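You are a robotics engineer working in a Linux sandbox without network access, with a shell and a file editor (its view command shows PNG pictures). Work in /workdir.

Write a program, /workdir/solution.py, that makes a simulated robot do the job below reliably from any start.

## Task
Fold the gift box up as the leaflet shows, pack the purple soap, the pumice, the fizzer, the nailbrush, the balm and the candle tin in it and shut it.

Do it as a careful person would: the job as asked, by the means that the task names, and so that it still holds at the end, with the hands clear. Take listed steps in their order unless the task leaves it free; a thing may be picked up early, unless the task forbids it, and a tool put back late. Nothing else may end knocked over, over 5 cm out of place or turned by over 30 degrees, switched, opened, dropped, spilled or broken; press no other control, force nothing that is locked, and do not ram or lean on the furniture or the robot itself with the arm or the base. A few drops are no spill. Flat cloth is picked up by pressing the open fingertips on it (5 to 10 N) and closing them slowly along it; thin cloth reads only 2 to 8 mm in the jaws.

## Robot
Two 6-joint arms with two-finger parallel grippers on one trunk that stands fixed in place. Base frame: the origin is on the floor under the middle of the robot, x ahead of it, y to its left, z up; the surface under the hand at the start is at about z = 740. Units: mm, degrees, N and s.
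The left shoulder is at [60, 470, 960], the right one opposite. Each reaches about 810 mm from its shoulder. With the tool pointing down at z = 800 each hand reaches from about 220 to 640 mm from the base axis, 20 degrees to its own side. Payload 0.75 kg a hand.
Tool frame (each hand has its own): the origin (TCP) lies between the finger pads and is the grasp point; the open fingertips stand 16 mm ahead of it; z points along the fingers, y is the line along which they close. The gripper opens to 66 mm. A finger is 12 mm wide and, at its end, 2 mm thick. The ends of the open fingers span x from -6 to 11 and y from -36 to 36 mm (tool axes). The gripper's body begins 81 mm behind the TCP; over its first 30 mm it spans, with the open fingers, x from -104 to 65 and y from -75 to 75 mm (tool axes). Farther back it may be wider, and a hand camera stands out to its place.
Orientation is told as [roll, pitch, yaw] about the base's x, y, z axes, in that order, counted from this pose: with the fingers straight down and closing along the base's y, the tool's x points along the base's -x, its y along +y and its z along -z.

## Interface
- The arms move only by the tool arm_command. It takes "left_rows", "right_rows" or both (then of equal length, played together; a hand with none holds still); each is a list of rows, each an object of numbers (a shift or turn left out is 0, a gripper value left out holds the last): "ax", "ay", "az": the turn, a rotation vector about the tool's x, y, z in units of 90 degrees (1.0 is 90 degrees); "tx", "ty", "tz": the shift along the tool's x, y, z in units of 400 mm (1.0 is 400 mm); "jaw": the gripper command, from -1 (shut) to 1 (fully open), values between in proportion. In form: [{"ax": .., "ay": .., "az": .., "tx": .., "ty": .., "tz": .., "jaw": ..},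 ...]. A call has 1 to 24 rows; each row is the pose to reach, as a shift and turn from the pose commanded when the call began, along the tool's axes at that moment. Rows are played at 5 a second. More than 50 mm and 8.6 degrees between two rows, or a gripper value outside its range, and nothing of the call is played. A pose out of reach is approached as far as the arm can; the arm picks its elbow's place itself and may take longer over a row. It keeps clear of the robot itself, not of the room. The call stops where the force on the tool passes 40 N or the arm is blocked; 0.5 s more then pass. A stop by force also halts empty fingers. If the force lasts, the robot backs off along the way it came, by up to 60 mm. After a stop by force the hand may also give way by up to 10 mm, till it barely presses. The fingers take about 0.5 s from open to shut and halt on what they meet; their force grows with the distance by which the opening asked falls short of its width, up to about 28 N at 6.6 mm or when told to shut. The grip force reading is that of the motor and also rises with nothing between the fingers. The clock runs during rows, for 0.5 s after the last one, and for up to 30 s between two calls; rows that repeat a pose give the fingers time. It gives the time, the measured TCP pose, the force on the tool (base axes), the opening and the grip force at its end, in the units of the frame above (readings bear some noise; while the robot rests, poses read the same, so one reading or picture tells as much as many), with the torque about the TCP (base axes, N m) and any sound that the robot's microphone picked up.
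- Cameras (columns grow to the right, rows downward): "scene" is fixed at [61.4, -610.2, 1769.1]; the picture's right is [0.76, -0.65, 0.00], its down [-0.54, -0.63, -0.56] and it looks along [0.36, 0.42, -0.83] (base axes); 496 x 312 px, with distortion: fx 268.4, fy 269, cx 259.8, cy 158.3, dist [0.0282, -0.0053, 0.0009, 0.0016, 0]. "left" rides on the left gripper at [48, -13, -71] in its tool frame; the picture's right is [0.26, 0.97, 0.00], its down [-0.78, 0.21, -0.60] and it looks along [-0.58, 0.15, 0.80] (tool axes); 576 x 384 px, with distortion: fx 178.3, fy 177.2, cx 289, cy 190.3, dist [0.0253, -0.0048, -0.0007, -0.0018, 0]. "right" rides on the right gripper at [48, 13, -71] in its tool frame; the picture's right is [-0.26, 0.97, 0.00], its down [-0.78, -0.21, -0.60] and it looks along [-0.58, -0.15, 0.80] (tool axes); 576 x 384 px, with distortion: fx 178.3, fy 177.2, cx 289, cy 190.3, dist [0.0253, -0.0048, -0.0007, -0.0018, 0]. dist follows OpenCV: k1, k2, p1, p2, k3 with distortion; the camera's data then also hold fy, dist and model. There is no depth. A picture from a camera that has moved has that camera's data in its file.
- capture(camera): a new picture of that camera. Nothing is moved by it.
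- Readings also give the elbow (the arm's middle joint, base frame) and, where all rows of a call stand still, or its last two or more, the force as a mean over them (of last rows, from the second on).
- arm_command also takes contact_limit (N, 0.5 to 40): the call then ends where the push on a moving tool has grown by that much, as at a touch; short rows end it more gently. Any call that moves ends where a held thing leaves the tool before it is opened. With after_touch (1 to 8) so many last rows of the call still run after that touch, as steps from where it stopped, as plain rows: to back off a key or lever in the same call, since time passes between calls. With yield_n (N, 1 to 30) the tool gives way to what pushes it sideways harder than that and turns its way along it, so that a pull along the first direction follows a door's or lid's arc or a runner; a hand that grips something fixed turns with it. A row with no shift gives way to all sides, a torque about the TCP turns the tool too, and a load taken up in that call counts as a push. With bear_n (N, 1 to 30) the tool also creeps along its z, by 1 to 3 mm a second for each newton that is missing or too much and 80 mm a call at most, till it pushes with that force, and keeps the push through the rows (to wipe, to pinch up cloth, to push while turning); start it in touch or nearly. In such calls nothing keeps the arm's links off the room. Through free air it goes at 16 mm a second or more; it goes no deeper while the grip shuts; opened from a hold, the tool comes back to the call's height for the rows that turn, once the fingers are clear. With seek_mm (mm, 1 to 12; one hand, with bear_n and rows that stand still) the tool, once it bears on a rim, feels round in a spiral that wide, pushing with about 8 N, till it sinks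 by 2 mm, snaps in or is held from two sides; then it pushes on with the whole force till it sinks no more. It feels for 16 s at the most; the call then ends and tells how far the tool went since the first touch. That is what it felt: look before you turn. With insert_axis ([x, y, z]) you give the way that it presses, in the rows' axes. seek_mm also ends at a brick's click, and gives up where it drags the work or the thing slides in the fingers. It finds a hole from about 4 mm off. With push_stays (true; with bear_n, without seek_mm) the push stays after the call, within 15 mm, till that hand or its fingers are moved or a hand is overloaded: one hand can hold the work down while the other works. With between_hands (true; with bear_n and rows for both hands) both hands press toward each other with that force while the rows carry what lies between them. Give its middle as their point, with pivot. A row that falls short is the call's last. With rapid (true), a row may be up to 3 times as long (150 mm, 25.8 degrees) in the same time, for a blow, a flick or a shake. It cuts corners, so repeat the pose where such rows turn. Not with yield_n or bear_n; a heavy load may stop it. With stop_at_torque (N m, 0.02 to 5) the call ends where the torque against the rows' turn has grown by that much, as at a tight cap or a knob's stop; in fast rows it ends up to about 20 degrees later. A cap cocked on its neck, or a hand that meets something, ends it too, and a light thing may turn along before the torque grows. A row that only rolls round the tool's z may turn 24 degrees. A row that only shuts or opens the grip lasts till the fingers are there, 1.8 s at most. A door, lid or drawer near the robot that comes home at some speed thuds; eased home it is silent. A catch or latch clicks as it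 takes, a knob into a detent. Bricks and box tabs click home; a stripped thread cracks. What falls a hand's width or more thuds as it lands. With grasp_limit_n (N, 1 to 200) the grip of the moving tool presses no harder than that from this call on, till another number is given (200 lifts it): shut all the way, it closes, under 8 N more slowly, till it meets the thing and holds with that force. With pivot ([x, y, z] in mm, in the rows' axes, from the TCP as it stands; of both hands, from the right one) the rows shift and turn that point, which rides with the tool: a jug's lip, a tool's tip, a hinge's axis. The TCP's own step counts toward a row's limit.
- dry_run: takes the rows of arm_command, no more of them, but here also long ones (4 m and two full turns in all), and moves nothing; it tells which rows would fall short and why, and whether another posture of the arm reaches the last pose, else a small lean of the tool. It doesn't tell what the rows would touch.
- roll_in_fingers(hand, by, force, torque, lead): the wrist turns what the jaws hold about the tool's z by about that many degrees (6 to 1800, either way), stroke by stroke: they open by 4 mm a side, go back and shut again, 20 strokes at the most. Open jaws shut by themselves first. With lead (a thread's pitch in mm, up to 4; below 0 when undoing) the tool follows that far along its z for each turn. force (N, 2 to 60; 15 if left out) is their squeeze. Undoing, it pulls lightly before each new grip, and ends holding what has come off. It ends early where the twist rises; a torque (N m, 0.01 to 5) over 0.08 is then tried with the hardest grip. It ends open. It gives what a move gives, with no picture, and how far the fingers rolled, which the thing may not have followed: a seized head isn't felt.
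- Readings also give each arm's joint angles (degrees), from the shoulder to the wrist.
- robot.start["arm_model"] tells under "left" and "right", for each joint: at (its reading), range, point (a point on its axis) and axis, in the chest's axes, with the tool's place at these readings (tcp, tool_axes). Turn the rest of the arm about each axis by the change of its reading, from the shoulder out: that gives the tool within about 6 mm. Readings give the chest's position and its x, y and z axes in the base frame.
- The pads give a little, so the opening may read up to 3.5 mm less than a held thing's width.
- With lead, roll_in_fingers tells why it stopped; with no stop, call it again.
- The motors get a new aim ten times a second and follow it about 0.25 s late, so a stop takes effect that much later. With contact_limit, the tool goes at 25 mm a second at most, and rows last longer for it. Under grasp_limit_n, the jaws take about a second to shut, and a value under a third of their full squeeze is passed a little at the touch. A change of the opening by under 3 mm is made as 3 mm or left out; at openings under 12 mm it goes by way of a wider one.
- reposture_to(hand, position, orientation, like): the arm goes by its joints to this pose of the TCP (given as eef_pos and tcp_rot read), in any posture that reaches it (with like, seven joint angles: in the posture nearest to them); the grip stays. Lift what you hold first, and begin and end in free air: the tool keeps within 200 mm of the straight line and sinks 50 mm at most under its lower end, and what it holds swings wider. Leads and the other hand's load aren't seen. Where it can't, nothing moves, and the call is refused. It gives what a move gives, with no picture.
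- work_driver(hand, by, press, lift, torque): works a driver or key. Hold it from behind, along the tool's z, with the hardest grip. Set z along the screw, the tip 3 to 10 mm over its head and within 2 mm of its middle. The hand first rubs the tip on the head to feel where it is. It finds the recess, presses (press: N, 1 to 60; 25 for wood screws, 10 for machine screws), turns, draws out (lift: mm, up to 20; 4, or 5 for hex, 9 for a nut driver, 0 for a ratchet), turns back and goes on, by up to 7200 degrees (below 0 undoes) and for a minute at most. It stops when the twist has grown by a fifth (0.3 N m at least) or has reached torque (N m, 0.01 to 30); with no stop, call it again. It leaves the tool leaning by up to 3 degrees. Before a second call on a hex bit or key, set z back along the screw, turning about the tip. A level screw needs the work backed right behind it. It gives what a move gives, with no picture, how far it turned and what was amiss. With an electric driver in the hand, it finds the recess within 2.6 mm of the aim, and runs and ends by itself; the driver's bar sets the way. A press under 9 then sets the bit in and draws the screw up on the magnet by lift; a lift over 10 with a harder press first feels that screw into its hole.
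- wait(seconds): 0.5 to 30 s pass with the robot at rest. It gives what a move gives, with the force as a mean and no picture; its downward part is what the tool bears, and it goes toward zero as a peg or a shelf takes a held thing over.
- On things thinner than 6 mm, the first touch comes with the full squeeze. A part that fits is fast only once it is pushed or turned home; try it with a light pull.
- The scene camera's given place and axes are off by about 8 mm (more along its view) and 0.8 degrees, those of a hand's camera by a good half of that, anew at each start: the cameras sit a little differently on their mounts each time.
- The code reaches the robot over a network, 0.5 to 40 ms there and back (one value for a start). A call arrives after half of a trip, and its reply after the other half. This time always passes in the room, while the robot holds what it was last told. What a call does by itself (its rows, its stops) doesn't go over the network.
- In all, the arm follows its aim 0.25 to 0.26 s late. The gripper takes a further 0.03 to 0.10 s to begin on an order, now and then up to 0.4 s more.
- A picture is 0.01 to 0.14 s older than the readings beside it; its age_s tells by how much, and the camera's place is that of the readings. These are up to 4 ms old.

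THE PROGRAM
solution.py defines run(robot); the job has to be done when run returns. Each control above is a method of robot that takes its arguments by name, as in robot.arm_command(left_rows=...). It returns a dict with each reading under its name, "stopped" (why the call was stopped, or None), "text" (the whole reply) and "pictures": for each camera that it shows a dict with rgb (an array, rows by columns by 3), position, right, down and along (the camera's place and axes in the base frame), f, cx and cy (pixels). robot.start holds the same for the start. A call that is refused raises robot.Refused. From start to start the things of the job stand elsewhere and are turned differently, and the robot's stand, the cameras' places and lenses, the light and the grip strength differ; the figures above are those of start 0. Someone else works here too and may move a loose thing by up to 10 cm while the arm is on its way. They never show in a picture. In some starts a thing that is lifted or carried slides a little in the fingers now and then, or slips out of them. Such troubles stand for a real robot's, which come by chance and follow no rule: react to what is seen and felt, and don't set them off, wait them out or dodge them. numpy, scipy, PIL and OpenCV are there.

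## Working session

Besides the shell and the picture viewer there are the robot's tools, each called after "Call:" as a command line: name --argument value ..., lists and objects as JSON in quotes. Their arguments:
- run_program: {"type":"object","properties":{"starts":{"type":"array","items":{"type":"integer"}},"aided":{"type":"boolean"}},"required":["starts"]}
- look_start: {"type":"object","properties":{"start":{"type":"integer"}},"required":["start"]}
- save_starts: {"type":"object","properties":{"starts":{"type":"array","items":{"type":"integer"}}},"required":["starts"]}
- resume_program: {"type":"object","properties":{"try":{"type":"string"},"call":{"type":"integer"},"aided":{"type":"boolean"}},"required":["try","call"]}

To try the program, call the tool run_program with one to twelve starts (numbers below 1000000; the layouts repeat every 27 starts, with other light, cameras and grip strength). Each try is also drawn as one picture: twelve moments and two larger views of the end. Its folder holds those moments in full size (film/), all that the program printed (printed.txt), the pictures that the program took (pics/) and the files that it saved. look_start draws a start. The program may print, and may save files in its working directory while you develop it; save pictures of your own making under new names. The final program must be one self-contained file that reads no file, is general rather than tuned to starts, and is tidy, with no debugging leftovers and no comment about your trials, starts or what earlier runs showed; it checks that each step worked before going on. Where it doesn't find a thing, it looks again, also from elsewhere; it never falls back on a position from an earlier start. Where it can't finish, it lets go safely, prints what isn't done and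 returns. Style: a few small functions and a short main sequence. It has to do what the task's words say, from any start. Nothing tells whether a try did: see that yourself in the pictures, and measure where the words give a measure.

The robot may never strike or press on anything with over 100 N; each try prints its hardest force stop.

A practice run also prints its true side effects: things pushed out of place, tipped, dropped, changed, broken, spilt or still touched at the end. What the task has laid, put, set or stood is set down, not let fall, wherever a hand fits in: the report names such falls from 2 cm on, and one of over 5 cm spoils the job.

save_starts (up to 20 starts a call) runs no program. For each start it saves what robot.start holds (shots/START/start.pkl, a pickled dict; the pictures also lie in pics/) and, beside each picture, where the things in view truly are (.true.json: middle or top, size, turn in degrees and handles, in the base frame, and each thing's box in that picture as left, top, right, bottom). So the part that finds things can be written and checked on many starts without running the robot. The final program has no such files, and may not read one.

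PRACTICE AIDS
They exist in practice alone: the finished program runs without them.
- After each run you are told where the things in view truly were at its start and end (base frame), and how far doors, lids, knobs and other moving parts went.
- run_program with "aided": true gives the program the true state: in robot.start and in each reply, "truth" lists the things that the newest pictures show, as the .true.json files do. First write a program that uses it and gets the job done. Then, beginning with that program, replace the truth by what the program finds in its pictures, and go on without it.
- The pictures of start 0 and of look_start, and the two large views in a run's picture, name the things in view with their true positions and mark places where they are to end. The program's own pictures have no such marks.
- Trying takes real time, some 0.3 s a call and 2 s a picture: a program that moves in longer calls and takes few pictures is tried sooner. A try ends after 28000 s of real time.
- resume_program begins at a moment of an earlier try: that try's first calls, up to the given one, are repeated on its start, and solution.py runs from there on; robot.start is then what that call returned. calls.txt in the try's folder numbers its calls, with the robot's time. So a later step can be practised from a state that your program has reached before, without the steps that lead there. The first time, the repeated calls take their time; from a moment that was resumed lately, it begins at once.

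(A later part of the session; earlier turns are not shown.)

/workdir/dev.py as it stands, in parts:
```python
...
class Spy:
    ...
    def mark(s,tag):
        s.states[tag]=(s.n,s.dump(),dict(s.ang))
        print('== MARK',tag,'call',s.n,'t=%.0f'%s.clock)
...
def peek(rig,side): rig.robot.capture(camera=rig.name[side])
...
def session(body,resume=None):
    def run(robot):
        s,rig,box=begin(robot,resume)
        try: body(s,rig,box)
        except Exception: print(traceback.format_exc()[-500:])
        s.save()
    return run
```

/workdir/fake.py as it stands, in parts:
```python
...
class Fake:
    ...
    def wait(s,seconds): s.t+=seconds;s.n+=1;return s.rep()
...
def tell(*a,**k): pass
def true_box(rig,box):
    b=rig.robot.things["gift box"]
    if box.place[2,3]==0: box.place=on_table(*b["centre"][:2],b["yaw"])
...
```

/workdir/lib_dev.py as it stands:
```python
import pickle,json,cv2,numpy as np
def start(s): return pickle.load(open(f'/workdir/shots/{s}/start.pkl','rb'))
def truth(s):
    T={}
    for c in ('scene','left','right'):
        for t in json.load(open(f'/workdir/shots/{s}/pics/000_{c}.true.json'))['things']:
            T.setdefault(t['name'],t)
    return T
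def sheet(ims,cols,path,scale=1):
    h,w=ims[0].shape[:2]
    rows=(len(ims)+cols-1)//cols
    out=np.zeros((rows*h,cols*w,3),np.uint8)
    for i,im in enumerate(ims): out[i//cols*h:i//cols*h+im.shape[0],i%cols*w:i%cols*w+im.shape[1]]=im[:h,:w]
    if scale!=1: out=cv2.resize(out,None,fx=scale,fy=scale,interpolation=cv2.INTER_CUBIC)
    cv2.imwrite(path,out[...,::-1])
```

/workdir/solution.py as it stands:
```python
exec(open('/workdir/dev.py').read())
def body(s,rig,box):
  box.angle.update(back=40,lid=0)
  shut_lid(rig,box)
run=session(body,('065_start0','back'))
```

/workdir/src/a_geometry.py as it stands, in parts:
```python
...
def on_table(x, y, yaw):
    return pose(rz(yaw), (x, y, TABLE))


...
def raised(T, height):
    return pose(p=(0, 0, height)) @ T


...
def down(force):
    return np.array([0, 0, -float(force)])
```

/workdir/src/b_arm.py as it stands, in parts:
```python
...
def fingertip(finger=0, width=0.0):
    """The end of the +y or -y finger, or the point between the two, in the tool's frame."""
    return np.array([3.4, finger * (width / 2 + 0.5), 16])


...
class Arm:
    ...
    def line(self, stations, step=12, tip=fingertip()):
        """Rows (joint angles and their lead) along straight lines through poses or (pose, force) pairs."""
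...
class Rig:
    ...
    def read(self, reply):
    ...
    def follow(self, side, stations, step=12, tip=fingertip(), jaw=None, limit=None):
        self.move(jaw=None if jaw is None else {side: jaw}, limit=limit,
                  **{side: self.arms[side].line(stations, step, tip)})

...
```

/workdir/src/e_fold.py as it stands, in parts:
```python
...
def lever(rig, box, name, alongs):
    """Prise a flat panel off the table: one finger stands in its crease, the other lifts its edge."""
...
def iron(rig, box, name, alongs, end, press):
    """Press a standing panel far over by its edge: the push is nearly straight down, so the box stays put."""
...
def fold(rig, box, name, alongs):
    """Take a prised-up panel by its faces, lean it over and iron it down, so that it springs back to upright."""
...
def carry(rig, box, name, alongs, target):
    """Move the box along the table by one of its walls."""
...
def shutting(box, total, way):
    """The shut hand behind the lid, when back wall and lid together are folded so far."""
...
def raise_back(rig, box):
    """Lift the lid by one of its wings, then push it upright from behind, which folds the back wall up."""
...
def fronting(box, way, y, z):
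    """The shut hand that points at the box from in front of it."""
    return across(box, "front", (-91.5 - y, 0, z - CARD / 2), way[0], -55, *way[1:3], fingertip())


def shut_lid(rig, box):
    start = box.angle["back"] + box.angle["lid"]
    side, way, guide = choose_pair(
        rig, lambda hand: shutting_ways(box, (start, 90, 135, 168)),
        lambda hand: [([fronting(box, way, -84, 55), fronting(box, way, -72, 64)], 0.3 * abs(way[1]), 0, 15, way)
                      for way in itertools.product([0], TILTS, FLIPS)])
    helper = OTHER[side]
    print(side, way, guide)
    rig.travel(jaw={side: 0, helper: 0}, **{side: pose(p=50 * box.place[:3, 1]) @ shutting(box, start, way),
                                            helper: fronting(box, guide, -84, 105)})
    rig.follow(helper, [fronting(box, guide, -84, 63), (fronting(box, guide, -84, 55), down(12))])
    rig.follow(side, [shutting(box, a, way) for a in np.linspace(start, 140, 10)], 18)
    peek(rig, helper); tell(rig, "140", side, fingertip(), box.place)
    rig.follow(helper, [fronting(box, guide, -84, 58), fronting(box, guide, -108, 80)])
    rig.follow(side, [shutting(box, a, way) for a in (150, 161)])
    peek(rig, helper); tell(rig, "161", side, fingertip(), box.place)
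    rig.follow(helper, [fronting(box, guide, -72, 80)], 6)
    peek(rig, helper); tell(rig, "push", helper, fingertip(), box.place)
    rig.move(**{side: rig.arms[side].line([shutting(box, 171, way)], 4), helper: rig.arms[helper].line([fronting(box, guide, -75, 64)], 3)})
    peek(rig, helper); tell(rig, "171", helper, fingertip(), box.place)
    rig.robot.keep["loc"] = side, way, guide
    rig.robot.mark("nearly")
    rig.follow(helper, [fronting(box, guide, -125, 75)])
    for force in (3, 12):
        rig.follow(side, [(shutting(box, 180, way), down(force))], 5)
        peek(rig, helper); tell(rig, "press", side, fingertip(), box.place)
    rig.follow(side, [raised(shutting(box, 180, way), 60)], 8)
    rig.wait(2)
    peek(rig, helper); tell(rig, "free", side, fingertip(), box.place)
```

View /workdir/v/a.png

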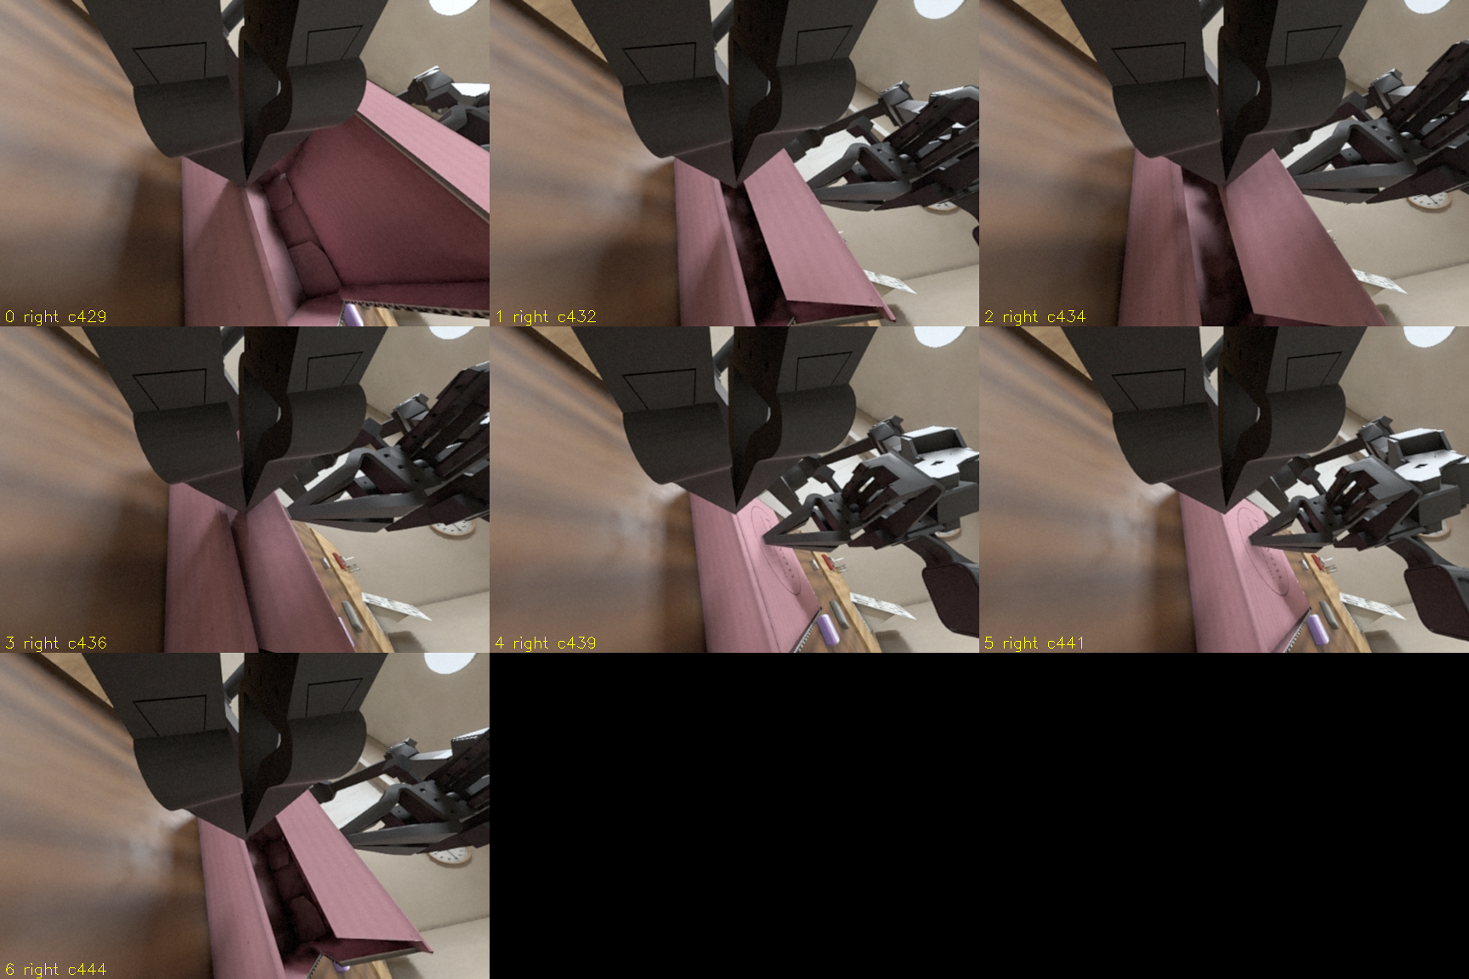

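```bash
cd /workdir; for r in 053 058 060 061 062 063 064 065; do echo "--- $r"; cat runs/${r}_start0/solution.py; echo; grep -v '^    \.' runs/${r}_start0/printed.txt | cut -c1-170 | tail -12; done
```

```text
--- 053
exec(open('/workdir/dev.py').read())
def body(s,rig,box):
  carry(rig,box,'side-',(-40,0,40),on_table(360,0,0));s.mark('carried')
  lever(rig,box,'side+',(-40,0,40));s.mark('l+')
  fold(rig,box,'side+',(-40,0,40),156);s.mark('s+')
  fold(rig,box,'side-',(-40,0,40),156);s.mark('s-')
  if not all(84<box.angle[k]<97 for k in ('side+','side-')): return
  lever(rig,box,'inner',(0,));s.mark('li')
  for name,spots in (('back ear+',[(0,-117)]),('back ear-',[(0,-117)]),('front ear+',[(0,120)]),('front ear-',[(0,120)])):
    fold_ear(rig,box,name,spots);s.mark(name)
  roll_front(rig,box);s.mark('front')
run=session(body,('051_start0','l-'))

== MARK carried call 38 t=68
    side+ set 0.8
    side+ set 20.9
== MARK l+ call 52 t=95
move(jaw=None if jaw is None else {side: jaw}, limit=limit,
    ~~~~~~~~~^^^^^^^^^^^^^^^^^^^^^^^^^^^^^^^^^^^^^^^^^^^^^^^^^^^^^^^
              **{side: self.arms[side].line(stations, step, tip)})
              ^^^^^^^^^^^^^^^^^^^^^^^^^^^^^^^^^^^^^^^^^^^^^^^^^^^^
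  File "/workdir/src/b_arm.py", line 227, in move
    raise Trouble(self.reply["stopped"] or "a move fell short")
<run_path>.Trouble: stopped in row 5 (left hand): the held thing left the tool; the commanded pose is now the measured one

--- 058
exec(open('/workdir/dev.py').read())
def body(s,rig,box):
  for k in range(2):
    iron(rig,box,'side+',(-20,0,20),158);s.mark('i%d'%k)
    if box.angle['side+']>84: break
  else: return
  lever(rig,box,'inner',(0,));s.mark('li')
  for name,spots in (('back ear+',[(0,-117)]),('back ear-',[(0,-117)]),('front ear+',[(0,120)]),('front ear-',[(0,120)])):
    fold_ear(rig,box,name,spots);s.mark(name)
  roll_front(rig,box);s.mark('front')
run=session(body,('055_start0','s-'))

== MARK lifted call 218 t=434
221 scoop [374.0, 15.0] 2.0 be-=90 be+=90 inner=64 rim=1 fe-=90 front=47 fe+=89 | p[25.  1. 26.] e[-2.6  0.5  2.2] L[-1.9 -0.4  2. ] F7 w66.0
223 scoop [374.0, 15.0] 2.0 be-=90 be+=90 inner=64 rim=1 fe-=90 front=84 s+=86 fe+=89 | p[ 1. -1. 35.] e[-1.9 -0.9 -1.1] L[ 0.8 -3.4  3.6] F8 w66.0
226 tuck 164 [374.0, 15.0] 2.0 be-=90 be+=90 inner=83 rim=4 fe-=90 front=78 fe+=89 | p[-9. -4. 46.] e[-1.8 -4.  -2.7] L[ 1.5 -1.6  0.2] F3 w44.5
228 tuck 190 [374.0, 16.0] 2.0 be-=90 be+=90 inner=104 rim=7 fe-=90 front=83 fe+=89 | p[-13.  -3.  38.] e[-4.  -3.4 -2.6] L[ 4.5 -3.7  2.9] F8 w36.0
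230 tuck 217 [374.0, 16.0] 2.0 be-=90 be+=90 inner=121 rim=8 fe-=90 front=90 fe+=90 | p[-15.  -3.  31.] e[-6.6 -3.  -0.3] L[ 4.3 -4.2  2.3] F9 w28.6
232 tuck 243 [374.0, 16.0] 2.0 be-=90 be+=90 inner=130 rim=15 fe-=90 front=90 fe+=90 | p[-12.  -3.  27.] e[-6.2 -2.8  3.4] L[-2.2 -0.3 -4.4] F17 w21.8
234 tuck 270 [374.0, 16.0] 2.0 be-=90 be+=90 inner=127 rim=36 fe-=90 front=90 fe+=90 | p[-9. -2. 24.] e[-6.  -1.8  7.1] L[-6.6  2.  -9. ] F20 w15.0
236 squeezed [374.0, 16.0] 2.0 be-=90 be+=90 inner=123 rim=52 fe-=90 front=90 fe+=90 | p[-7. -2. 23.] e[-3.5 -1.7  5.4] L[-8.4  3.1 -9.3] F20 w10.2
238 pressed [374.0, 16.0] 2.0 be-=90 be+=90 inner=120 rim=59 fe-=90 front=90 fe+=90 | p[-6. -2. 21.] e[-2.9 -1.6  7.5] L[-11.4   5.5 -24.7] F32 w8.2
242 done [380.0, 20.0] 2.0 be-=89 be+=89 inner=73 rim=27 fe-=88 front=51 fe+=88
== MARK front call 242 t=460
--- 060
exec(open('/workdir/dev.py').read())
def body(s,rig,box):
  side,way,level=s.keep['loc'];arm=rig.arms[side];o=OTHER[side];C=box.crease('front');t=fingertip()
  def show(k,who=o): peek(rig,side);tell(rig,k,who,t,box.place)
  G=rig.arms[o].goal();rig.follow(o,[G,pose(p=(0,25,8))@G,pose(p=(0,50,30))@G,pose(p=(-30,70,80))@G],20)
  TA=raised(across(box,'front',on_arc(22,90,2),8,-3,24,-1,fingertip(-1,10)),level)
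  rig.follow(side,[(TA,C[:3,:3]@[-3,0,-3])]);show('tilted',side)
  T=tool_at(box.point(-58,-87,56),ry(-38)@DOWN@rz(90))
  rig.move(**{o:rig.arms[o].swing([rig.arms[o].solve(pose(p=(-40,60,60))@T)])})
  rig.follow(o,[raised(T,25),raised(T,5),(T,down(6))],12);show('touch')
  for f in (14,22):
    rig.follow(o,[(T,down(f))]*2);show('B%d'%f)
  s.mark('B')
  for lim in (14,8,4):
    rig.follow(side,[(TA,C[:3,:3]@[-3,0,-3])]*4,limit=lim);show('lim%d'%lim,side)
  rig.follow(side,[(TA,C[:3,:3]@[-3,0,-3])]*4,jaw=[14]);show('w14',side)
  rig.follow(o,[(T,down(27))]*2);show('B27')
  rig.follow(side,[TA]*3,jaw=[30]);show('open')
  rig.follow(o,[raised(T,15)]);show('off')
run=session(body,('058_start0',235))

238 tilted [374.0, 25.0] 2.0 tilt3 be-=90 back=-2 be+=90 inner=120 rim=59 front=90 s+=88 fe+=90 | p[ -4. -77.  22.] e[-11.9  11.1   0.6] L[ 1.9  0.3 -2.4] F15 w8.2
242 touch [375.0, 25.0] 2.0 tilt3 be-=90 s-=88 be+=90 inner=120 rim=60 front=90 s+=88 fe+=90 | p[-60. -87.  53.] e[-2.3  0.2 -3.3] L[-0.8  2.5 -3.7] F7 w0.0
244 B14 [375.0, 25.0] 2.0 tilt3 be-=90 s-=88 be+=90 inner=120 rim=60 front=90 s+=88 fe+=90 | p[-62. -87.  50.] e[-4.   0.2 -6.3] L[-1.5  4.6 -9.4] F14 w0.0
246 B22 [375.0, 25.0] 2.0 tilt3 be-=90 s-=88 be+=90 inner=120 rim=60 front=90 s+=88 fe+=90 | p[-62. -87.  49.] e[-4.   0.2 -6.5] L[ -1.6   4.9 -17.2] F29 w0.0
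== MARK B call 246 t=470
248 lim14 [375.0, 25.0] 2.0 tilt3 be-=90 s-=88 be+=90 inner=120 rim=60 front=90 s+=88 fe+=90 | p[ -3. -76.  22.] e[-10.6  11.7   0.3] L[-0.2 -2.1 -1.6] F11 w8.5
250 lim8 [375.0, 26.0] 2.0 tilt2 be-=90 s-=88 be+=90 inner=120 rim=60 front=90 s+=88 fe+=90 | p[ -3. -76.  22.] e[-10.6  11.8   0.3] L[-0.3 -2.2 -1.5] F6 w8.8
252 lim4 [375.0, 26.0] 2.0 tilt2 be-=90 s-=88 be+=90 inner=119 rim=60 front=90 s+=88 fe+=90 | p[ -2. -76.  21.] e[-10.4  12.1  -0.1] L[-1.3 -3.5 -0.3] F6 w9.2
254 w14 [375.0, 25.0] 2.0 tilt2 be-=90 s-=88 be+=90 inner=119 rim=54 front=90 s+=88 fe+=90 | p[ -2. -76.  20.] e[-10.4  12.   -1.2] L[-1.2 -3.4  0.4] F9 w14.6
256 B27 [375.0, 25.0] 2.0 tilt1 be-=90 s-=88 be+=90 inner=120 rim=54 front=90 s+=88 fe+=90 | p[-62. -86.  50.] e[-3.9  1.4 -6.5] L[ -0.5   2.1 -23.8] F33 w0.0
258 open [375.0, 25.0] 2.0 tilt1 be-=90 s-=87 be+=90 inner=117 rim=48 front=90 s+=87 fe+=90 | p[-62. -86.  50.] e[-4.   1.2 -6.5] L[ -0.7   2.8 -23.7] F34 w0.0
260 off [386.0, 8.0] -4.0 be-=90 s-=87 be+=89 inner=103 rim=44 front=88 s+=87 fe+=89 | p[-60. -87.  73.] e[-1.7 -0.   1.6] L[ 2.3 -4.8 -1.5] F3 w0.0
--- 061
exec(open('/workdir/dev.py').read())
def body(s,rig,box):
  side,way,level=s.keep['loc'];arm=rig.arms[side];o=OTHER[side];C=box.crease('front');t=fingertip()
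  def show(k,who=o): peek(rig,side);tell(rig,k,who,t,box.place)
  TA=(arm.goal(),C[:3,:3]@[-3,0,-3]);look(rig,box,side)
  rig.follow(o,[raised(rig.arms[o].goal(),15)])
  T=tool_at(box.point(-55,-84,56),ry(-38)@DOWN@rz(90))
  rig.follow(o,[raised(T,15),raised(T,5),(T,down(6))],12);show('touch')
  for f in (14,22):
    rig.follow(o,[(T,down(f))]*2);show('B%d'%f)
  s.mark('B')
  for lim in (14,8,4):
    rig.follow(side,[TA]*4,limit=lim);show('lim%d'%lim,side)
  rig.follow(side,[TA]*4,jaw=[13]);show('w13',side)
  rig.follow(o,[(T,down(27))]*2);show('B27')
  rig.follow(side,[TA]*3,jaw=[30]);show('open')
  rig.follow(o,[raised(T,15)]);show('off')
run=session(body,('060_start0',241))

245 touch [375.0, 25.0] 2.0 tilt4 be-=90 back=-2 s-=88 lid=-1 be+=90 inner=120 rim=60 front=90 s+=88 | p[-56. -82.  53.] e[-1.   1.8 -2.6] L[ 0.7 -1.6 -5.9] F11 w0.0
247 B14 [375.0, 25.0] 2.0 tilt4 be-=90 back=-2 s-=88 lid=-1 be+=90 inner=119 rim=60 front=90 s+=88 | p[-56. -82.  53.] e[-0.8  1.6 -3.1] L[  0.2  -0.3 -13.1] F21 w0.0
249 B22 [375.0, 25.0] 3.0 tilt4 be-=90 back=-2 s-=88 lid=-1 be+=90 inner=119 rim=61 front=90 s+=88 | p[-56. -83.  53.] e[-0.6  1.4 -3.2] L[ -0.1   0.2 -20.5] F29 w0.0
== MARK B call 249 t=473
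251 lim14 [375.0, 24.0] 3.0 tilt3 be-=90 back=-2 s-=88 lid=-1 be+=90 inner=115 rim=64 front=90 s+=88 | p[ -2. -90.  22.] e[-9.5 10.3  0.1] L[ 0.1 -1.1 -1.7] F11 w8.5
253 lim8 [375.0, 24.0] 3.0 tilt3 be-=90 back=-3 s-=89 lid=-1 be+=90 inner=102 rim=79 front=90 s+=89 | p[ -2. -90.  20.] e[-9.4 10.5 -1.5] L[-1.3 -2.9  1.1] F3 w8.8
    ! 254 heard: click, click
255 lim4 [375.0, 24.0] 3.0 tilt2 be-=90 back=-2 s-=89 lid=-1 be+=90 inner=98 rim=82 front=90 s+=89 | p[ -2. -90.  19.] e[-9.5 10.5 -2. ] L[-1.2 -2.8  1.5] F10 w9.5
257 w13 [375.0, 24.0] 3.0 tilt2 be-=90 back=-2 s-=89 lid=-1 be+=90 inner=96 rim=85 front=90 s+=89 | p[ -1. -92.  18.] e[-8.8  8.5 -3.8] L[-0.9 -1.9  2.4] F4 w13.6
259 B27 [375.0, 24.0] 3.0 tilt1 be-=90 back=-2 s-=89 lid=-1 be+=90 inner=92 rim=89 front=90 s+=89 | p[-55. -81.  50.] e[-0.5  2.7 -6. ] L[ -0.5   0.6 -23.6] F30 w0.0
261 open [375.0, 24.0] 3.0 tilt1 be-=90 back=-1 wing-=1 s-=89 be+=90 inner=88 rim=92 front=90 s+=89 | p[-55. -81.  49.] e[-0.5  3.1 -6.8] L[ -0.5   0.5 -23.4] F31 w0.0
263 off [375.0, 24.0] 3.0 be-=90 s-=90 be+=90 inner=88 rim=92 front=89 s+=90 | p[-54. -85.  73.] e[ 1.1 -0.7  1.7] L[ 0.7 -1.8 -0.3] F5 w0.0
--- 062
exec(open('/workdir/dev.py').read())
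def body(s,rig,box):
  true_box(rig,box)
  for name,end in (('flap',172),('wing+',162),('wing-',162)):
    if name=='wing-': carry(rig,box,'side-',(-20,0,20),on_table(400,0,0))
    lever(rig,box,name,(0,));fold(rig,box,name,(0,));iron(rig,box,name,(0,),end);s.mark(name)
run=session(body,('061_start0',263))

    wing+ set 0.4
    wing+ set 0.3
    wing+ set 6.6
Traceback (most recent call last):
  File "<string>", line 74, in run
  File "solution.py", line 6, in body
    lever(rig,box,name,(0,));fold(rig,box,name,(0,));iron(rig,box,name,(0,),end);s.mark(name)
    ~~~~~^^^^^^^^^^^^^^^^^^^
  File "/workdir/src/e_fold.py", line 50, in lever
    raise Trouble("the %s would not come up" % name)
<run_path>.Trouble: the wing+ would not come up

--- 063
exec(open('/workdir/dev.py').read())
def body(s,rig,box):
  true_box(rig,box)
  for name,end in (('flap',162),('wing+',158),('wing-',158)):
    if name=='wing-': carry(rig,box,'side-',(-20,0,20),on_table(400,0,0))
    if name!='flap': lever(rig,box,name,(0,));fold(rig,box,name,(0,))
    iron(rig,box,name,(0,),end,5);s.mark(name)
    if abs(box.place[1,3])>60: return
run=session(body,('062_start0',293))

343 done [377.0, 29.0] 3.0 be-=89 wing-=1 be+=89 wing+=91 flap=94 s+=89
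== MARK wing+ call 343 t=635
353 rise [379.0, 30.0] 3.0 tilt1 be-=89 s-=89 be+=89 inner=88 rim=91 front=89 s+=89 | p[-2. -1. 34.] e[ 0.2 -1.3  0.9] L[-1.4  3.2 -2.7] F2 w2.0
357 carried [400.0, 0.0] 1.0 be-=89 s-=90 be+=89 inner=88 rim=91 front=89 s+=89
    wing- set 1.3 0
    wing- set 22.1 0.0
381 rise [409.0, -2.0] 1.0 tilt1 be-=89 wing-=87 s-=90 be+=89 wing+=91 flap=94 s+=89 | p[-3. -0. 32.] e[-0.7 -0.   0.8] L[-0.5  0.7 -2.1] F3 w2.0
384 leant [403.0, -2.0] 1.0 tilt1 be-=89 wing-=140 s-=90 be+=89 wing+=91 flap=94 | p[-19.  -0.  19.] e[ 0.3 -0.3  0.2] L[-0.8  0.6 -0.5] F7 w2.0
387 up [405.0, -2.0] 1.0 be-=89 wing-=78 s-=90 be+=89 wing+=91 flap=94
395 ironed [405.0, -2.0] 1.0 be-=89 wing-=158 s-=90 be+=89 wing+=91 flap=94 | p[-40.  -4.  15.] e[-1.5 -3.6 -2.7] L[ 1.6  0.4 -0.9] F6 w0.0
397 done [407.0, -6.0] 0.0 be-=89 wing-=91 s-=90 be+=89 wing+=91 flap=94 s+=89
== MARK wing- call 397 t=732
--- 064
exec(open('/workdir/dev.py').read())
def body(s,rig,box):
  raise_back(rig,box);s.mark('back')
  shut_lid(rig,box)
run=session(body,('063_start0','wing-'))

410 back [407.0, -6.0] 0.0 be-=89 wing-=92 s-=90 lid=3 be+=89 inner=88 rim=91 front=89 s+=89 | p[-81. 137. 120.] e[ 0.   3.3 -2.5] L[ 1.5 -3.   1.8] F11 w2.0
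413 let go [407.0, -5.0] 0.0 be-=89 back=18 wing-=91 s-=90 be+=89 inner=88 rim=91 front=89 s+=89
Traceback (most recent call last):
  File "<string>", line 74, in run
  File "solution.py", line 3, in body
    raise_back(rig,box);s.mark('back')
    ~~~~~~~~~~^^^^^^^^^
  File "/workdir/src/e_fold.py", line 309, in raise_back
    way = ranked(rig, side, shutting_ways(box, (start, 60, 94)))[0][4]
          ~~~~~~~~~~~~~~~~~~~~~~~~~~~~~~~~~~~~~~~~~~~~~~~~~~~~~~^^^
IndexError: list index out of range

--- 065
exec(open('/workdir/dev.py').read())
def body(s,rig,box):
  true_box(rig,box)
  push_back(rig,box,'left');s.mark('back')
  shut_lid(rig,box)
run=session(body,('064_start0',412))

left (0, 270) (0, 0, 1)
427 guide [408.0, -5.0] 0.0 wing-=91 s-=90 wing+=91 flap=94 rim=91 front=90 s+=89 | p[ -6. -75.  50.] e[-5.9  0.6 -6.3] L[-0.2 -1.3 -8.2] F19 w0.0
430 shut 90 [409.0, -5.0] 0.0 wing-=91 s-=90 lid=6 wing+=91 flap=94 rim=91 front=90 s+=90 | p[ -0.  97. 192.] e[-0.2  1.1 -0.4] L[ 0.3 -0.3 -0.5] F7 w0.0
432 shut 120 [409.0, -5.0] 0.0 wing-=91 s-=90 lid=27 wing+=91 flap=94 rim=91 front=90 s+=90 | p[  3.  29. 175.] e[ 2.6  3.3 -0. ] L[ 0.6 -1.9 -1. ] F9 w0.0
434 shut 140 [409.0, -5.0] 0.0 back=90 wing-=91 s-=89 lid=47 wing+=91 flap=94 rim=91 front=90 s+=90 | p[  3. -10. 146.] e[2.6 2.3 0.8] L[ 1.  -2.4 -0.9] F10 w0.0
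436 shut 160 [409.0, -5.0] 0.0 back=90 wing-=91 s-=89 lid=67 wing+=91 flap=94 rim=91 front=90 s+=90 | p[  1. -36. 104.] e[1.5 2.4 0.7] L[ 1.5 -2.7 -2. ] F11 w0.0
438 shut 166 [409.0, -5.0] 0.0 back=90 wing-=91 s-=89 lid=71 wing+=91 flap=94 rim=91 front=90 s+=90 | p[  2. -41.  95.] e[2.4 2.3 4.8] L[ 3.7 -6.2 -5. ] F15 w0.0
440 shut 172 [414.0, -8.0] -1.0 back=91 wing-=91 s-=90 lid=71 wing+=91 flap=94 rim=92 front=90 s+=90 | p[  7. -45.  94.] e[ 7.1  1.5 18.5] L[  7.2 -12.2 -14. ] F26 w0.0
== MARK nearly call 440 t=813
443 press [411.0, -11.0] -1.0 wing-=91 s-=90 lid=87 wing+=91 flap=28 rim=92 front=89 s+=90 | p[ -0. -47.  56.] e[-0.   1.4  0.4] L[ 1.8 -2.7 -5.7] F13 w0.0
445 press [411.0, -11.0] -1.0 wing-=91 s-=90 lid=91 wing+=91 flap=-13 rim=92 front=90 s+=90 | p[  0. -45.  52.] e[ 0.2  3.3 -4.4] L[  0.9  -1.8 -10.8] F17 w0.0
448 free [411.0, -13.0] -1.0 back=86 wing-=91 s-=90 lid=78 wing+=91 flap=20 rim=92 front=89 s+=90 | p[  2. -48.  90.] e[ 1.6 -0.5  3.8] L[ 0.1 -0.4 -1.5] F8 w0.0
```

```bash
cd /workdir; python3 - <<'E'
s=open('src/e_fold.py').read()
a=s.index('    rig.follow(helper, [fronting(box, guide, -125, 75)])')
s=s[:a]+'''    rig.follow(helper, [fronting(box, guide, -125, 75)])
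    for force in (0, 4, 12, 22):
        rig.follow(side, [(shutting(box, 180, way), down(force))], 5)
        peek(rig, helper); tell(rig, "press", side, fingertip(), box.place)
    rig.robot.mark("pressed")
    for hold in (1, 30):
        rig.follow(side, [(shutting(box, 180, way), down(12))], 5)
        rig.wait(hold)
        for h in (15, 30):
            rig.follow(side, [raised(shutting(box, 180, way), h)], 8)
            peek(rig, helper); tell(rig, "free", side, fingertip(), box.place)
    rig.follow(side, [shutting(box, a, way) for a in np.linspace(170, 90, 6)], 18)
    peek(rig, helper); tell(rig, "open", side, fingertip(), box.place)
'''
open('src/e_fold.py','w').write(s)
E
cat > solution.py <<'E'
exec(open('/workdir/dev.py').read())
def body(s,rig,box):
  true_box(rig,box)
  for name,end in (('wing+',156),('wing-',156)):
    if name=='wing-': carry(rig,box,'side-',(-20,0,20),on_table(400,0,0))
    lever(rig,box,name,(0,));fold(rig,box,name,(0,))
    iron(rig,box,name,(0,),end,5);s.mark(name)
    if abs(box.place[1,3])>60: return
  raise_back(rig,box);s.mark('back')
  box.angle.update(back=40,lid=0)
  shut_lid(rig,box)
run=session(body,('062_start0',293))
E
python3 fake.py | tail -20; grep -n "^29[0-5]" runs/062_start0/calls.txt | cut -c1-100
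```

```text
    wing+ set 20.0 -1.5
    . score [(30, 'left')]
    . score [(30, 'left')]
== MARK wing+ call 327 t=65
    . score [(30, 'left'), (30, 'right')]
    . score [(30, 'left')]
    wing- set 1.1 0
    . wing- lean 0 w 28.500000000000014 drift 0.8
    wing- set 20.0 1.5
    . score [(30, 'left')]
    . score [(30, 'left')]
== MARK wing- call 375 t=148
    . left gap inf room 30 20
    left ('wing-', 32, 1) (30, -10)
== MARK back call 401 t=201
    . left gap 16 room 30 30
left (0, 270) (0, 0, 1)
== MARK nearly call 414 t=224
== MARK pressed call 423 t=230
robot time 271.69999999999993 cpu 2.5038211345672607
290:290 532.6 s wait
291:291 532.6 s capture
292:292 536.6 s arm_command
293:293 538.7 s arm_command
294:294 538.7 s capture
295:295 539.6 s arm_command
```

Call:
resume_program --try "062_start0" --call 293 --aided true

```text
start 0: the program ran to its end; ended at 822 s after 156 calls; force stops 1, the hardest at 43 N; side effects: gift box lid is still touched; picture: runs/067_start0/film.png
truly, at the start (base frame, mm): gift box middle [390.0, 13.0, 741.0], turned 12.0 degrees; purple soap middle [550.0, 255.0, 750.0], turned 81.0 degrees; gift box inside top [389.0, 14.0, 743.0], turned 12.0 degrees; pumice middle [572.0, 496.0, 750.0], turned 145.0 degrees; fizzer middle [681.0, -171.0, 749.0], turned 29.0 degrees; nailbrush middle [674.0, -369.0, 751.0], turned 100.0 degrees; balm middle [423.0, 543.0, 749.0], turned 128.0 degrees; candle tin middle [529.0, -372.0, 749.0], turned -107.0 degrees; gift box left back ear middle [256.0, 104.0, 741.0], turned to 0.0 degrees (shut 90.0, open 0.0); gift box back wall middle [365.0, 127.0, 741.0], turned to -0.0 degrees (shut 90.0, open 0.0); gift box left lid wing middle [242.0, 219.0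, 741.0], turned to 0.0 degrees (shut 90.0, open 0.0); gift box left side middle [280.0, -11.0, 741.0], turned to 0.0 degrees (shut 90.0, open 0.0); gift box lid middle [342.0, 237.0, 741.0], turned to 0.0 degrees (shut 90.0, open 0.0); gift box right back ear middle [475.0, 150.0, 741.0], turned to 0.0 degrees (shut 90.0, open 0.0); gift box right lid wing middle [441.0, 261.0, 741.0], turned to 0.0 degrees (shut 90.0, open 0.0); gift box lid flap middle [320.0, 342.0, 741.0], turned to 0.0 degrees (shut 90.0, open 0.0)
truly, at the end (base frame, mm): gift box middle [409.0, -3.0, 741.0], turned -2.0 degrees; purple soap middle [550.0, 255.0, 750.0], turned 81.0 degrees; pumice middle [572.0, 496.0, 750.0], turned 145.0 degrees; fizzer middle [681.0, -171.0, 749.0], turned 29.0 degrees; nailbrush middle [674.0, -369.0, 751.0], turned 100.0 degrees; balm middle [423.0, 543.0, 749.0], turned 128.0 degrees; candle tin middle [529.0, -372.0, 749.0], turned -107.0 degrees; gift box lid middle [409.0, 6.0, 812.0], turned to 78.7 degrees (shut 90.0, open 0.0); gift box lid flap middle [406.0, -89.0, 813.0], turned to 73.5 degrees (shut 90.0, open 0.0); gift box wall top middle [406.0, -92.0, 792.0], turned to 91.0 degrees (shut 90.0, open 0.0); gift box front wall middle [406.0, -95.0, 767.0], turned to 89.4 degrees (shut 90.0, open 0.0); gift box right lid wing middle [491.0, -5.0, 793.0], turned to 90.3 degrees (shut 90.0, open 0.0); gift box left lid wing middle [326.0, 0.0, 793.0], turned to 87.9 degrees (shut 90.0, open 0.0); gift box right side middle [496.0, -6.0, 767.0], turned to 89.4 degrees (shut 90.0, open 0.0); gift box left side middle [322.0, 0.0, 767.0], turned to 89.4 degrees (shut 90.0, open 0.0); gift box back wall middle [412.0, 89.0, 767.0], turned to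 88.4 degrees (shut 90.0, open 0.0)
truly, parts that move: gift box left back ear turns from 90 (shut) to 0 (open) degrees: 0 at the start, 0 to 89.4 on the way, 89.4 at the end; gift box back wall turns from 90 (shut) to 0 (open) degrees: -0 at the start, -1.4 to 90.5 on the way, 88.4 at the end; gift box left lid wing turns from 90 (shut) to 0 (open) degrees: 0 at the start, 0 to 151.7 on the way, 87.9 at the end; gift box left side turns from 90 (shut) to 0 (open) degrees: 0 at the start, 0 to 89.5 on the way, 89.4 at the end; gift box lid turns from 90 (shut) to 0 (open) degrees: 0 at the start, -1.5 to 78.7 on the way, 78.7 at the end; gift box right back ear turns from 90 (shut) to 0 (open) degrees: 0 at the start, 0 to 89.4 on the way, 89.4 at the end; gift box right lid wing turns from 90 (shut) to 0 (open) degrees: 0 at the start, 0 to 156.2 on the way, 90.3 at the end; gift box lid flap turns from 90 (shut) to 0 (open) degrees: 0 at the start, 0 to 101.2 on the way, 73.5 at the end
9 wing+=90 flap=78 s+=89 | p[-37.  -3.  18.] e[ 1.5 -2.7 -0.4] L[-2.7  2.5 -7. ] F7 w0.0
401 done [401.0, -4.0] -2.0 be-=89 wing-=88 s-=90 be+=89 wing+=90 flap=78 s+=89
== MARK wing- call 401 t=736
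    . left gap inf room 30 20
    left ('wing-', 20, -1) (30, -10)
413 back [402.0, -3.0] -2.0 be-=89 back=56 wing-=89 s-=90 lid=4 be+=89 rim=91 front=89 s+=89 | p[-82. 136. 121.] e[ 0.5  2.1 -0.8] L[ 1.2 -2.4  0.2] F11 w2.0
416 let go [402.0, -3.0] -2.0 be-=89 back=17 wing-=88 s-=89 lid=-2 be+=89 rim=91 front=89 s+=89
423 pushed [403.0, -2.0] -2.0 wing-=88 lid=9 be+=89 wing+=90 flap=78 inner=88 rim=91 front=89 s+=89 | p[  1.  86. 191.] e[ 0.7  0.  -0.1] L[-0.3  0.3  0.9] F5 w0.0
427 done [403.0, -2.0] -2.0 wing-=88 be+=89 wing+=90 flap=78 inner=88 rim=91 front=89 s+=89
== MARK back call 427 t=791
    . left gap 16 room 30 30
left (0, 270) (0, 0, 1)
434 140 [403.0, -2.0] -2.0 back=90 wing-=88 s-=89 lid=46 wing+=90 flap=78 rim=91 front=90 s+=89 | p[  1.  -6. 143.] e[0.9 2.1 1. ] L[ 2.2 -3.4 -1.9] F8 w0.0
437 161 [403.0, -2.0] -2.0 back=90 wing-=88 s-=89 lid=68 wing+=90 flap=78 rim=91 front=89 s+=89 | p[  0. -32.  99.] e[ 0.2 -0.5  0.3] L[-0.6  0.8  0.3] F10 w0.0
439 push [404.0, 1.0] -2.0 wing-=88 s-=89 lid=69 wing+=90 flap=101 inner=88 rim=91 front=89 s+=89 | p[  1. -74.  77.] e[ 0.9 -2.  -3.2] L[-1.2 -0.7  2.7] F6 w0.0
441 171 [407.0, 3.0] -2.0 back=90 wing-=88 s-=89 lid=75 wing+=90 flap=93 rim=91 front=89 s+=89 | p[  3. -77.  61.] e[ 2.5 -2.5 -2.8] L[-4.4 -4.5  4.1] F3 w0.0
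== MARK nearly call 441 t=816
444 press [409.0, -5.0] -2.0 wing-=88 s-=89 lid=75 wing+=90 flap=90 rim=91 front=89 s+=89 | p[  8. -44.  85.] e[ 7.8 -5.8 28.6] L[  4.3  -6.9 -16.6] F24 w0.0
446 press [409.0, -5.0] -2.0 wing-=88 s-=89 lid=75 wing+=90 flap=89 rim=91 front=89 s+=89 | p[  8. -44.  84.] e[ 8.  -5.9 28.4] L[  4.3  -6.9 -20.2] F28 w0.0
448 press [409.0, -5.0] -2.0 wing-=88 s-=89 lid=75 wing+=90 flap=89 rim=91 front=89 s+=89 | p[  8. -44.  84.] e[ 8.1 -5.8 28.2] L[  4.6  -7.4 -28. ] F35 w0.0
jaw is None else {side: jaw}, limit=limit,
    ~~~~~~~~~^^^^^^^^^^^^^^^^^^^^^^^^^^^^^^^^^^^^^^^^^^^^^^^^^^^^^^^
              **{side: self.arms[side].line(stations, step, tip)})
              ^^^^^^^^^^^^^^^^^^^^^^^^^^^^^^^^^^^^^^^^^^^^^^^^^^^^
  File "/workdir/src/b_arm.py", line 235, in move
    raise Trouble(stop)
<run_path>.Trouble: stopped in row 2 (left hand): the force on the tool passed its limit at 43 N (the readings are from after the stop); the commanded pose is now the measured one
```

```bash
cd /workdir; python3 - <<'E'
s=open('src/e_fold.py').read()
s=s.replace("rig.follow(helper, [fronting(box, guide, -72, 80)], 6)","rig.follow(helper, [fronting(box, guide, -66, 82)], 6)")
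s=s.replace("rig.arms[side].line([shutting(box, 171, way)], 4), helper: rig.arms[helper].line([fronting(box, guide, -75, 64)], 3)})","rig.arms[side].line([shutting(box, 173, way)], 4), helper: rig.arms[helper].line([fronting(box, guide, -66, 65)], 2)})")
s=s.replace("for force in (0, 4, 12, 22):","for force in (0, 4, 12, 18):")
open('src/e_fold.py','w').write(s)
E
cat > solution.py <<'E'
exec(open('/workdir/dev.py').read())
def body(s,rig,box):
  true_box(rig,box)
  box.angle.update(back=40,lid=0)
  shut_lid(rig,box)
run=session(body,('067_start0','back'))
E
python3 fake.py | tail -20
```

```text
    . left gap 16 room 30 30
left (0, 270) (0, 0, 1)
== MARK nearly call 441 t=25
GAP 15 0 17
== MARK pressed call 450 t=30
robot time 71.80000000000001 cpu 0.3781874179840088
```

Call:
resume_program --try "067_start0" --call 427 --aided true

```text
start 0: the program ran to its end; ended at 865 s after 37 calls; force stops 0; side effects: none; picture: runs/068_start0/film.png
truly, at the start (base frame, mm): gift box middle [390.0, 13.0, 741.0], turned 12.0 degrees; purple soap middle [550.0, 255.0, 750.0], turned 81.0 degrees; gift box inside top [389.0, 14.0, 743.0], turned 12.0 degrees; pumice middle [572.0, 496.0, 750.0], turned 145.0 degrees; fizzer middle [681.0, -171.0, 749.0], turned 29.0 degrees; nailbrush middle [674.0, -369.0, 751.0], turned 100.0 degrees; balm middle [423.0, 543.0, 749.0], turned 128.0 degrees; candle tin middle [529.0, -372.0, 749.0], turned -107.0 degrees; gift box left back ear middle [256.0, 104.0, 741.0], turned to 0.0 degrees (shut 90.0, open 0.0); gift box back wall middle [365.0, 127.0, 741.0], turned to -0.0 degrees (shut 90.0, open 0.0); gift box left lid wing middle [242.0, 219.0, 741.0], turned to 0.0 degrees (shut 90.0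, open 0.0); gift box left side middle [280.0, -11.0, 741.0], turned to 0.0 degrees (shut 90.0, open 0.0); gift box lid middle [342.0, 237.0, 741.0], turned to 0.0 degrees (shut 90.0, open 0.0); gift box right back ear middle [475.0, 150.0, 741.0], turned to 0.0 degrees (shut 90.0, open 0.0); gift box right lid wing middle [441.0, 261.0, 741.0], turned to 0.0 degrees (shut 90.0, open 0.0); gift box lid flap middle [320.0, 342.0, 741.0], turned to 0.0 degrees (shut 90.0, open 0.0)
truly, at the end (base frame, mm): gift box middle [405.0, 13.0, 741.0], turned -2.0 degrees; purple soap middle [550.0, 255.0, 750.0], turned 81.0 degrees; pumice middle [572.0, 496.0, 750.0], turned 145.0 degrees; fizzer middle [681.0, -171.0, 749.0], turned 29.0 degrees; nailbrush middle [674.0, -369.0, 751.0], turned 100.0 degrees; balm middle [423.0, 543.0, 749.0], turned 128.0 degrees; candle tin middle [529.0, -372.0, 749.0], turned -107.0 degrees; gift box wall top middle [401.0, -76.0, 792.0], turned to 90.9 degrees (shut 90.0, open 0.0); gift box front wall middle [401.0, -79.0, 767.0], turned to 89.4 degrees (shut 90.0, open 0.0); gift box lid flap middle [402.0, -67.0, 769.0], turned to 86.4 degrees (shut 90.0, open 0.0); gift box lid middle [405.0, 20.0, 791.0], turned to 93.3 degrees (shut 90.0, open 0.0); gift box back wall middle [408.0, 105.0, 767.0], turned to 87.6 degrees (shut 90.0, open 0.0); gift box left side middle [318.0, 16.0, 767.0], turned to 89.6 degrees (shut 90.0, open 0.0); gift box right lid wing middle [487.0, 14.0, 771.0], turned to 90.3 degrees (shut 90.0, open 0.0); gift box right side middle [491.0, 10.0, 767.0], turned to 89.6 degrees (shut 90.0, open 0.0); leaflet middle [734.0, 129.0, 873.0], turned -88.0 degrees
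truly, parts that move: gift box left back ear turns from 90 (shut) to 0 (open) degrees: 0 at the start, 0 to 89.4 on the way, 89.4 at the end; gift box back wall turns from 90 (shut) to 0 (open) degrees: -0 at the start, -1.4 to 90.5 on the way, 87.6 at the end; gift box left lid wing turns from 90 (shut) to 0 (open) degrees: 0 at the start, 0 to 151.7 on the way, 88 at the end; gift box left side turns from 90 (shut) to 0 (open) degrees: 0 at the start, 0 to 89.6 on the way, 89.6 at the end; gift box lid turns from 90 (shut) to 0 (open) degrees: 0 at the start, -1.5 to 93.3 on the way, 93.3 at the end; gift box right back ear turns from 90 (shut) to 0 (open) degrees: 0 at the start, 0 to 89.4 on the way, 89.4 at the end; gift box right lid wing turns from 90 (shut) to 0 (open) degrees: 0 at the start, 0 to 156.2 on the way, 90.3 at the end; gift box lid flap turns from 90 (shut) to 0 (open) degrees: 0 at the start, 0 to 100.1 on the way, 86.4 at the end
    . left gap 16 room 30 30
left (0, 270) (0, 0, 1)
434 140 [403.0, -2.0] -2.0 back=90 wing-=88 s-=89 lid=46 wing+=90 flap=78 rim=91 front=90 s+=89 | p[  1.  -6. 143.] e[0.6 2.8 1.5] L[ 3.3 -4.9 -3.4] F7 w0.0
437 161 [404.0, -3.0] -2.0 back=90 wing-=88 s-=89 lid=68 wing+=90 flap=78 rim=91 front=89 s+=89 | p[  0. -32. 100.] e[0.1 0.1 0.8] L[-0.2  0.3 -0.9] F11 w0.0
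439 push [404.0, 7.0] -2.0 wing-=88 s-=89 lid=70 wing+=90 flap=100 inner=88 rim=91 front=89 s+=89 | p[ -0. -68.  78.] e[-0.1 -2.1 -4.4] L[-1.6 -1.6  3.6] F7 w0.0
441 171 [405.0, 12.0] -2.0 wing-=88 lid=81 wing+=90 flap=96 inner=88 rim=91 front=89 s+=89 | p[ -2. -66.  63.] e[-1.6 -0.4 -2.6] L[-1.4 -1.9  1.9] F7 w0.0
== MARK nearly call 441 t=816
444 press [405.0, 12.0] -2.0 wing-=88 s-=89 lid=87 wing+=90 flap=92 rim=91 front=89 s+=89 | p[  1. -38.  57.] e[ 1.  -0.   0.9] L[-0.8  1.   0.2] F11 w0.0
446 press [405.0, 13.0] -2.0 wing-=88 s-=89 lid=92 wing+=90 flap=88 rim=91 front=89 s+=89 | p[ -2. -35.  48.] e[-2.2  3.3 -7.6] L[ 0.9 -1.2 -0.7] F2 w0.0
448 press [405.0, 13.0] -2.0 wing-=88 s-=90 lid=93 wing+=90 flap=87 rim=91 front=89 s+=90 | p[ -3. -34.  45.] e[ -2.8   4.2 -10.8] L[ 0.2 -0.2 -6.6] F13 w0.0
450 press [405.0, 13.0] -2.0 wing-=88 s-=90 lid=93 wing+=90 flap=87 rim=91 front=89 s+=90 | p[ -3. -34.  45.] e[ -2.7   4.3 -10.9] L[  0.    0.  -12.5] F18 w0.0
== MARK pressed call 450 t=822
454 free [405.0, 13.0] -2.0 wing-=88 s-=90 lid=93 wing+=90 flap=87 rim=91 front=89 s+=90 | p[  0. -39.  72.] e[ 0.3 -0.6  1.4] L[ 0.4 -0.6 -0.3] F6 w0.0
456 free [405.0, 13.0] -2.0 wing-=88 s-=90 lid=93 wing+=90 flap=87 rim=91 front=89 s+=90 | p[ -1. -39.  87.] e[-0.9 -1.   1.2] L[ 0.5 -0.3 -0.7] F4 w0.0
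460 free [405.0, 13.0] -2.0 wing-=88 s-=90 lid=93 wing+=90 flap=86 rim=91 front=89 s+=90 | p[ -0. -39.  74.] e[-0.3 -1.3  2.7] L[ 1.2 -1.4 -1.3] F4 w0.0
462 free [405.0, 13.0] -2.0 wing-=88 s-=90 lid=93 wing+=90 flap=86 rim=91 front=89 s+=90 | p[ -0. -39.  87.] e[-0.4 -1.   1.4] L[ 0.3 -0.1 -0.1] F4 w0.0
464 open [405.0, 13.0] -2.0 back=88 wing-=88 s-=90 lid=93 be+=89 flap=86 rim=91 front=89 | p[ -0.  95. 191.] e[-0.1 -0.9 -0.6] L[-1.1  1.6  1.5] F7 w0.0
```

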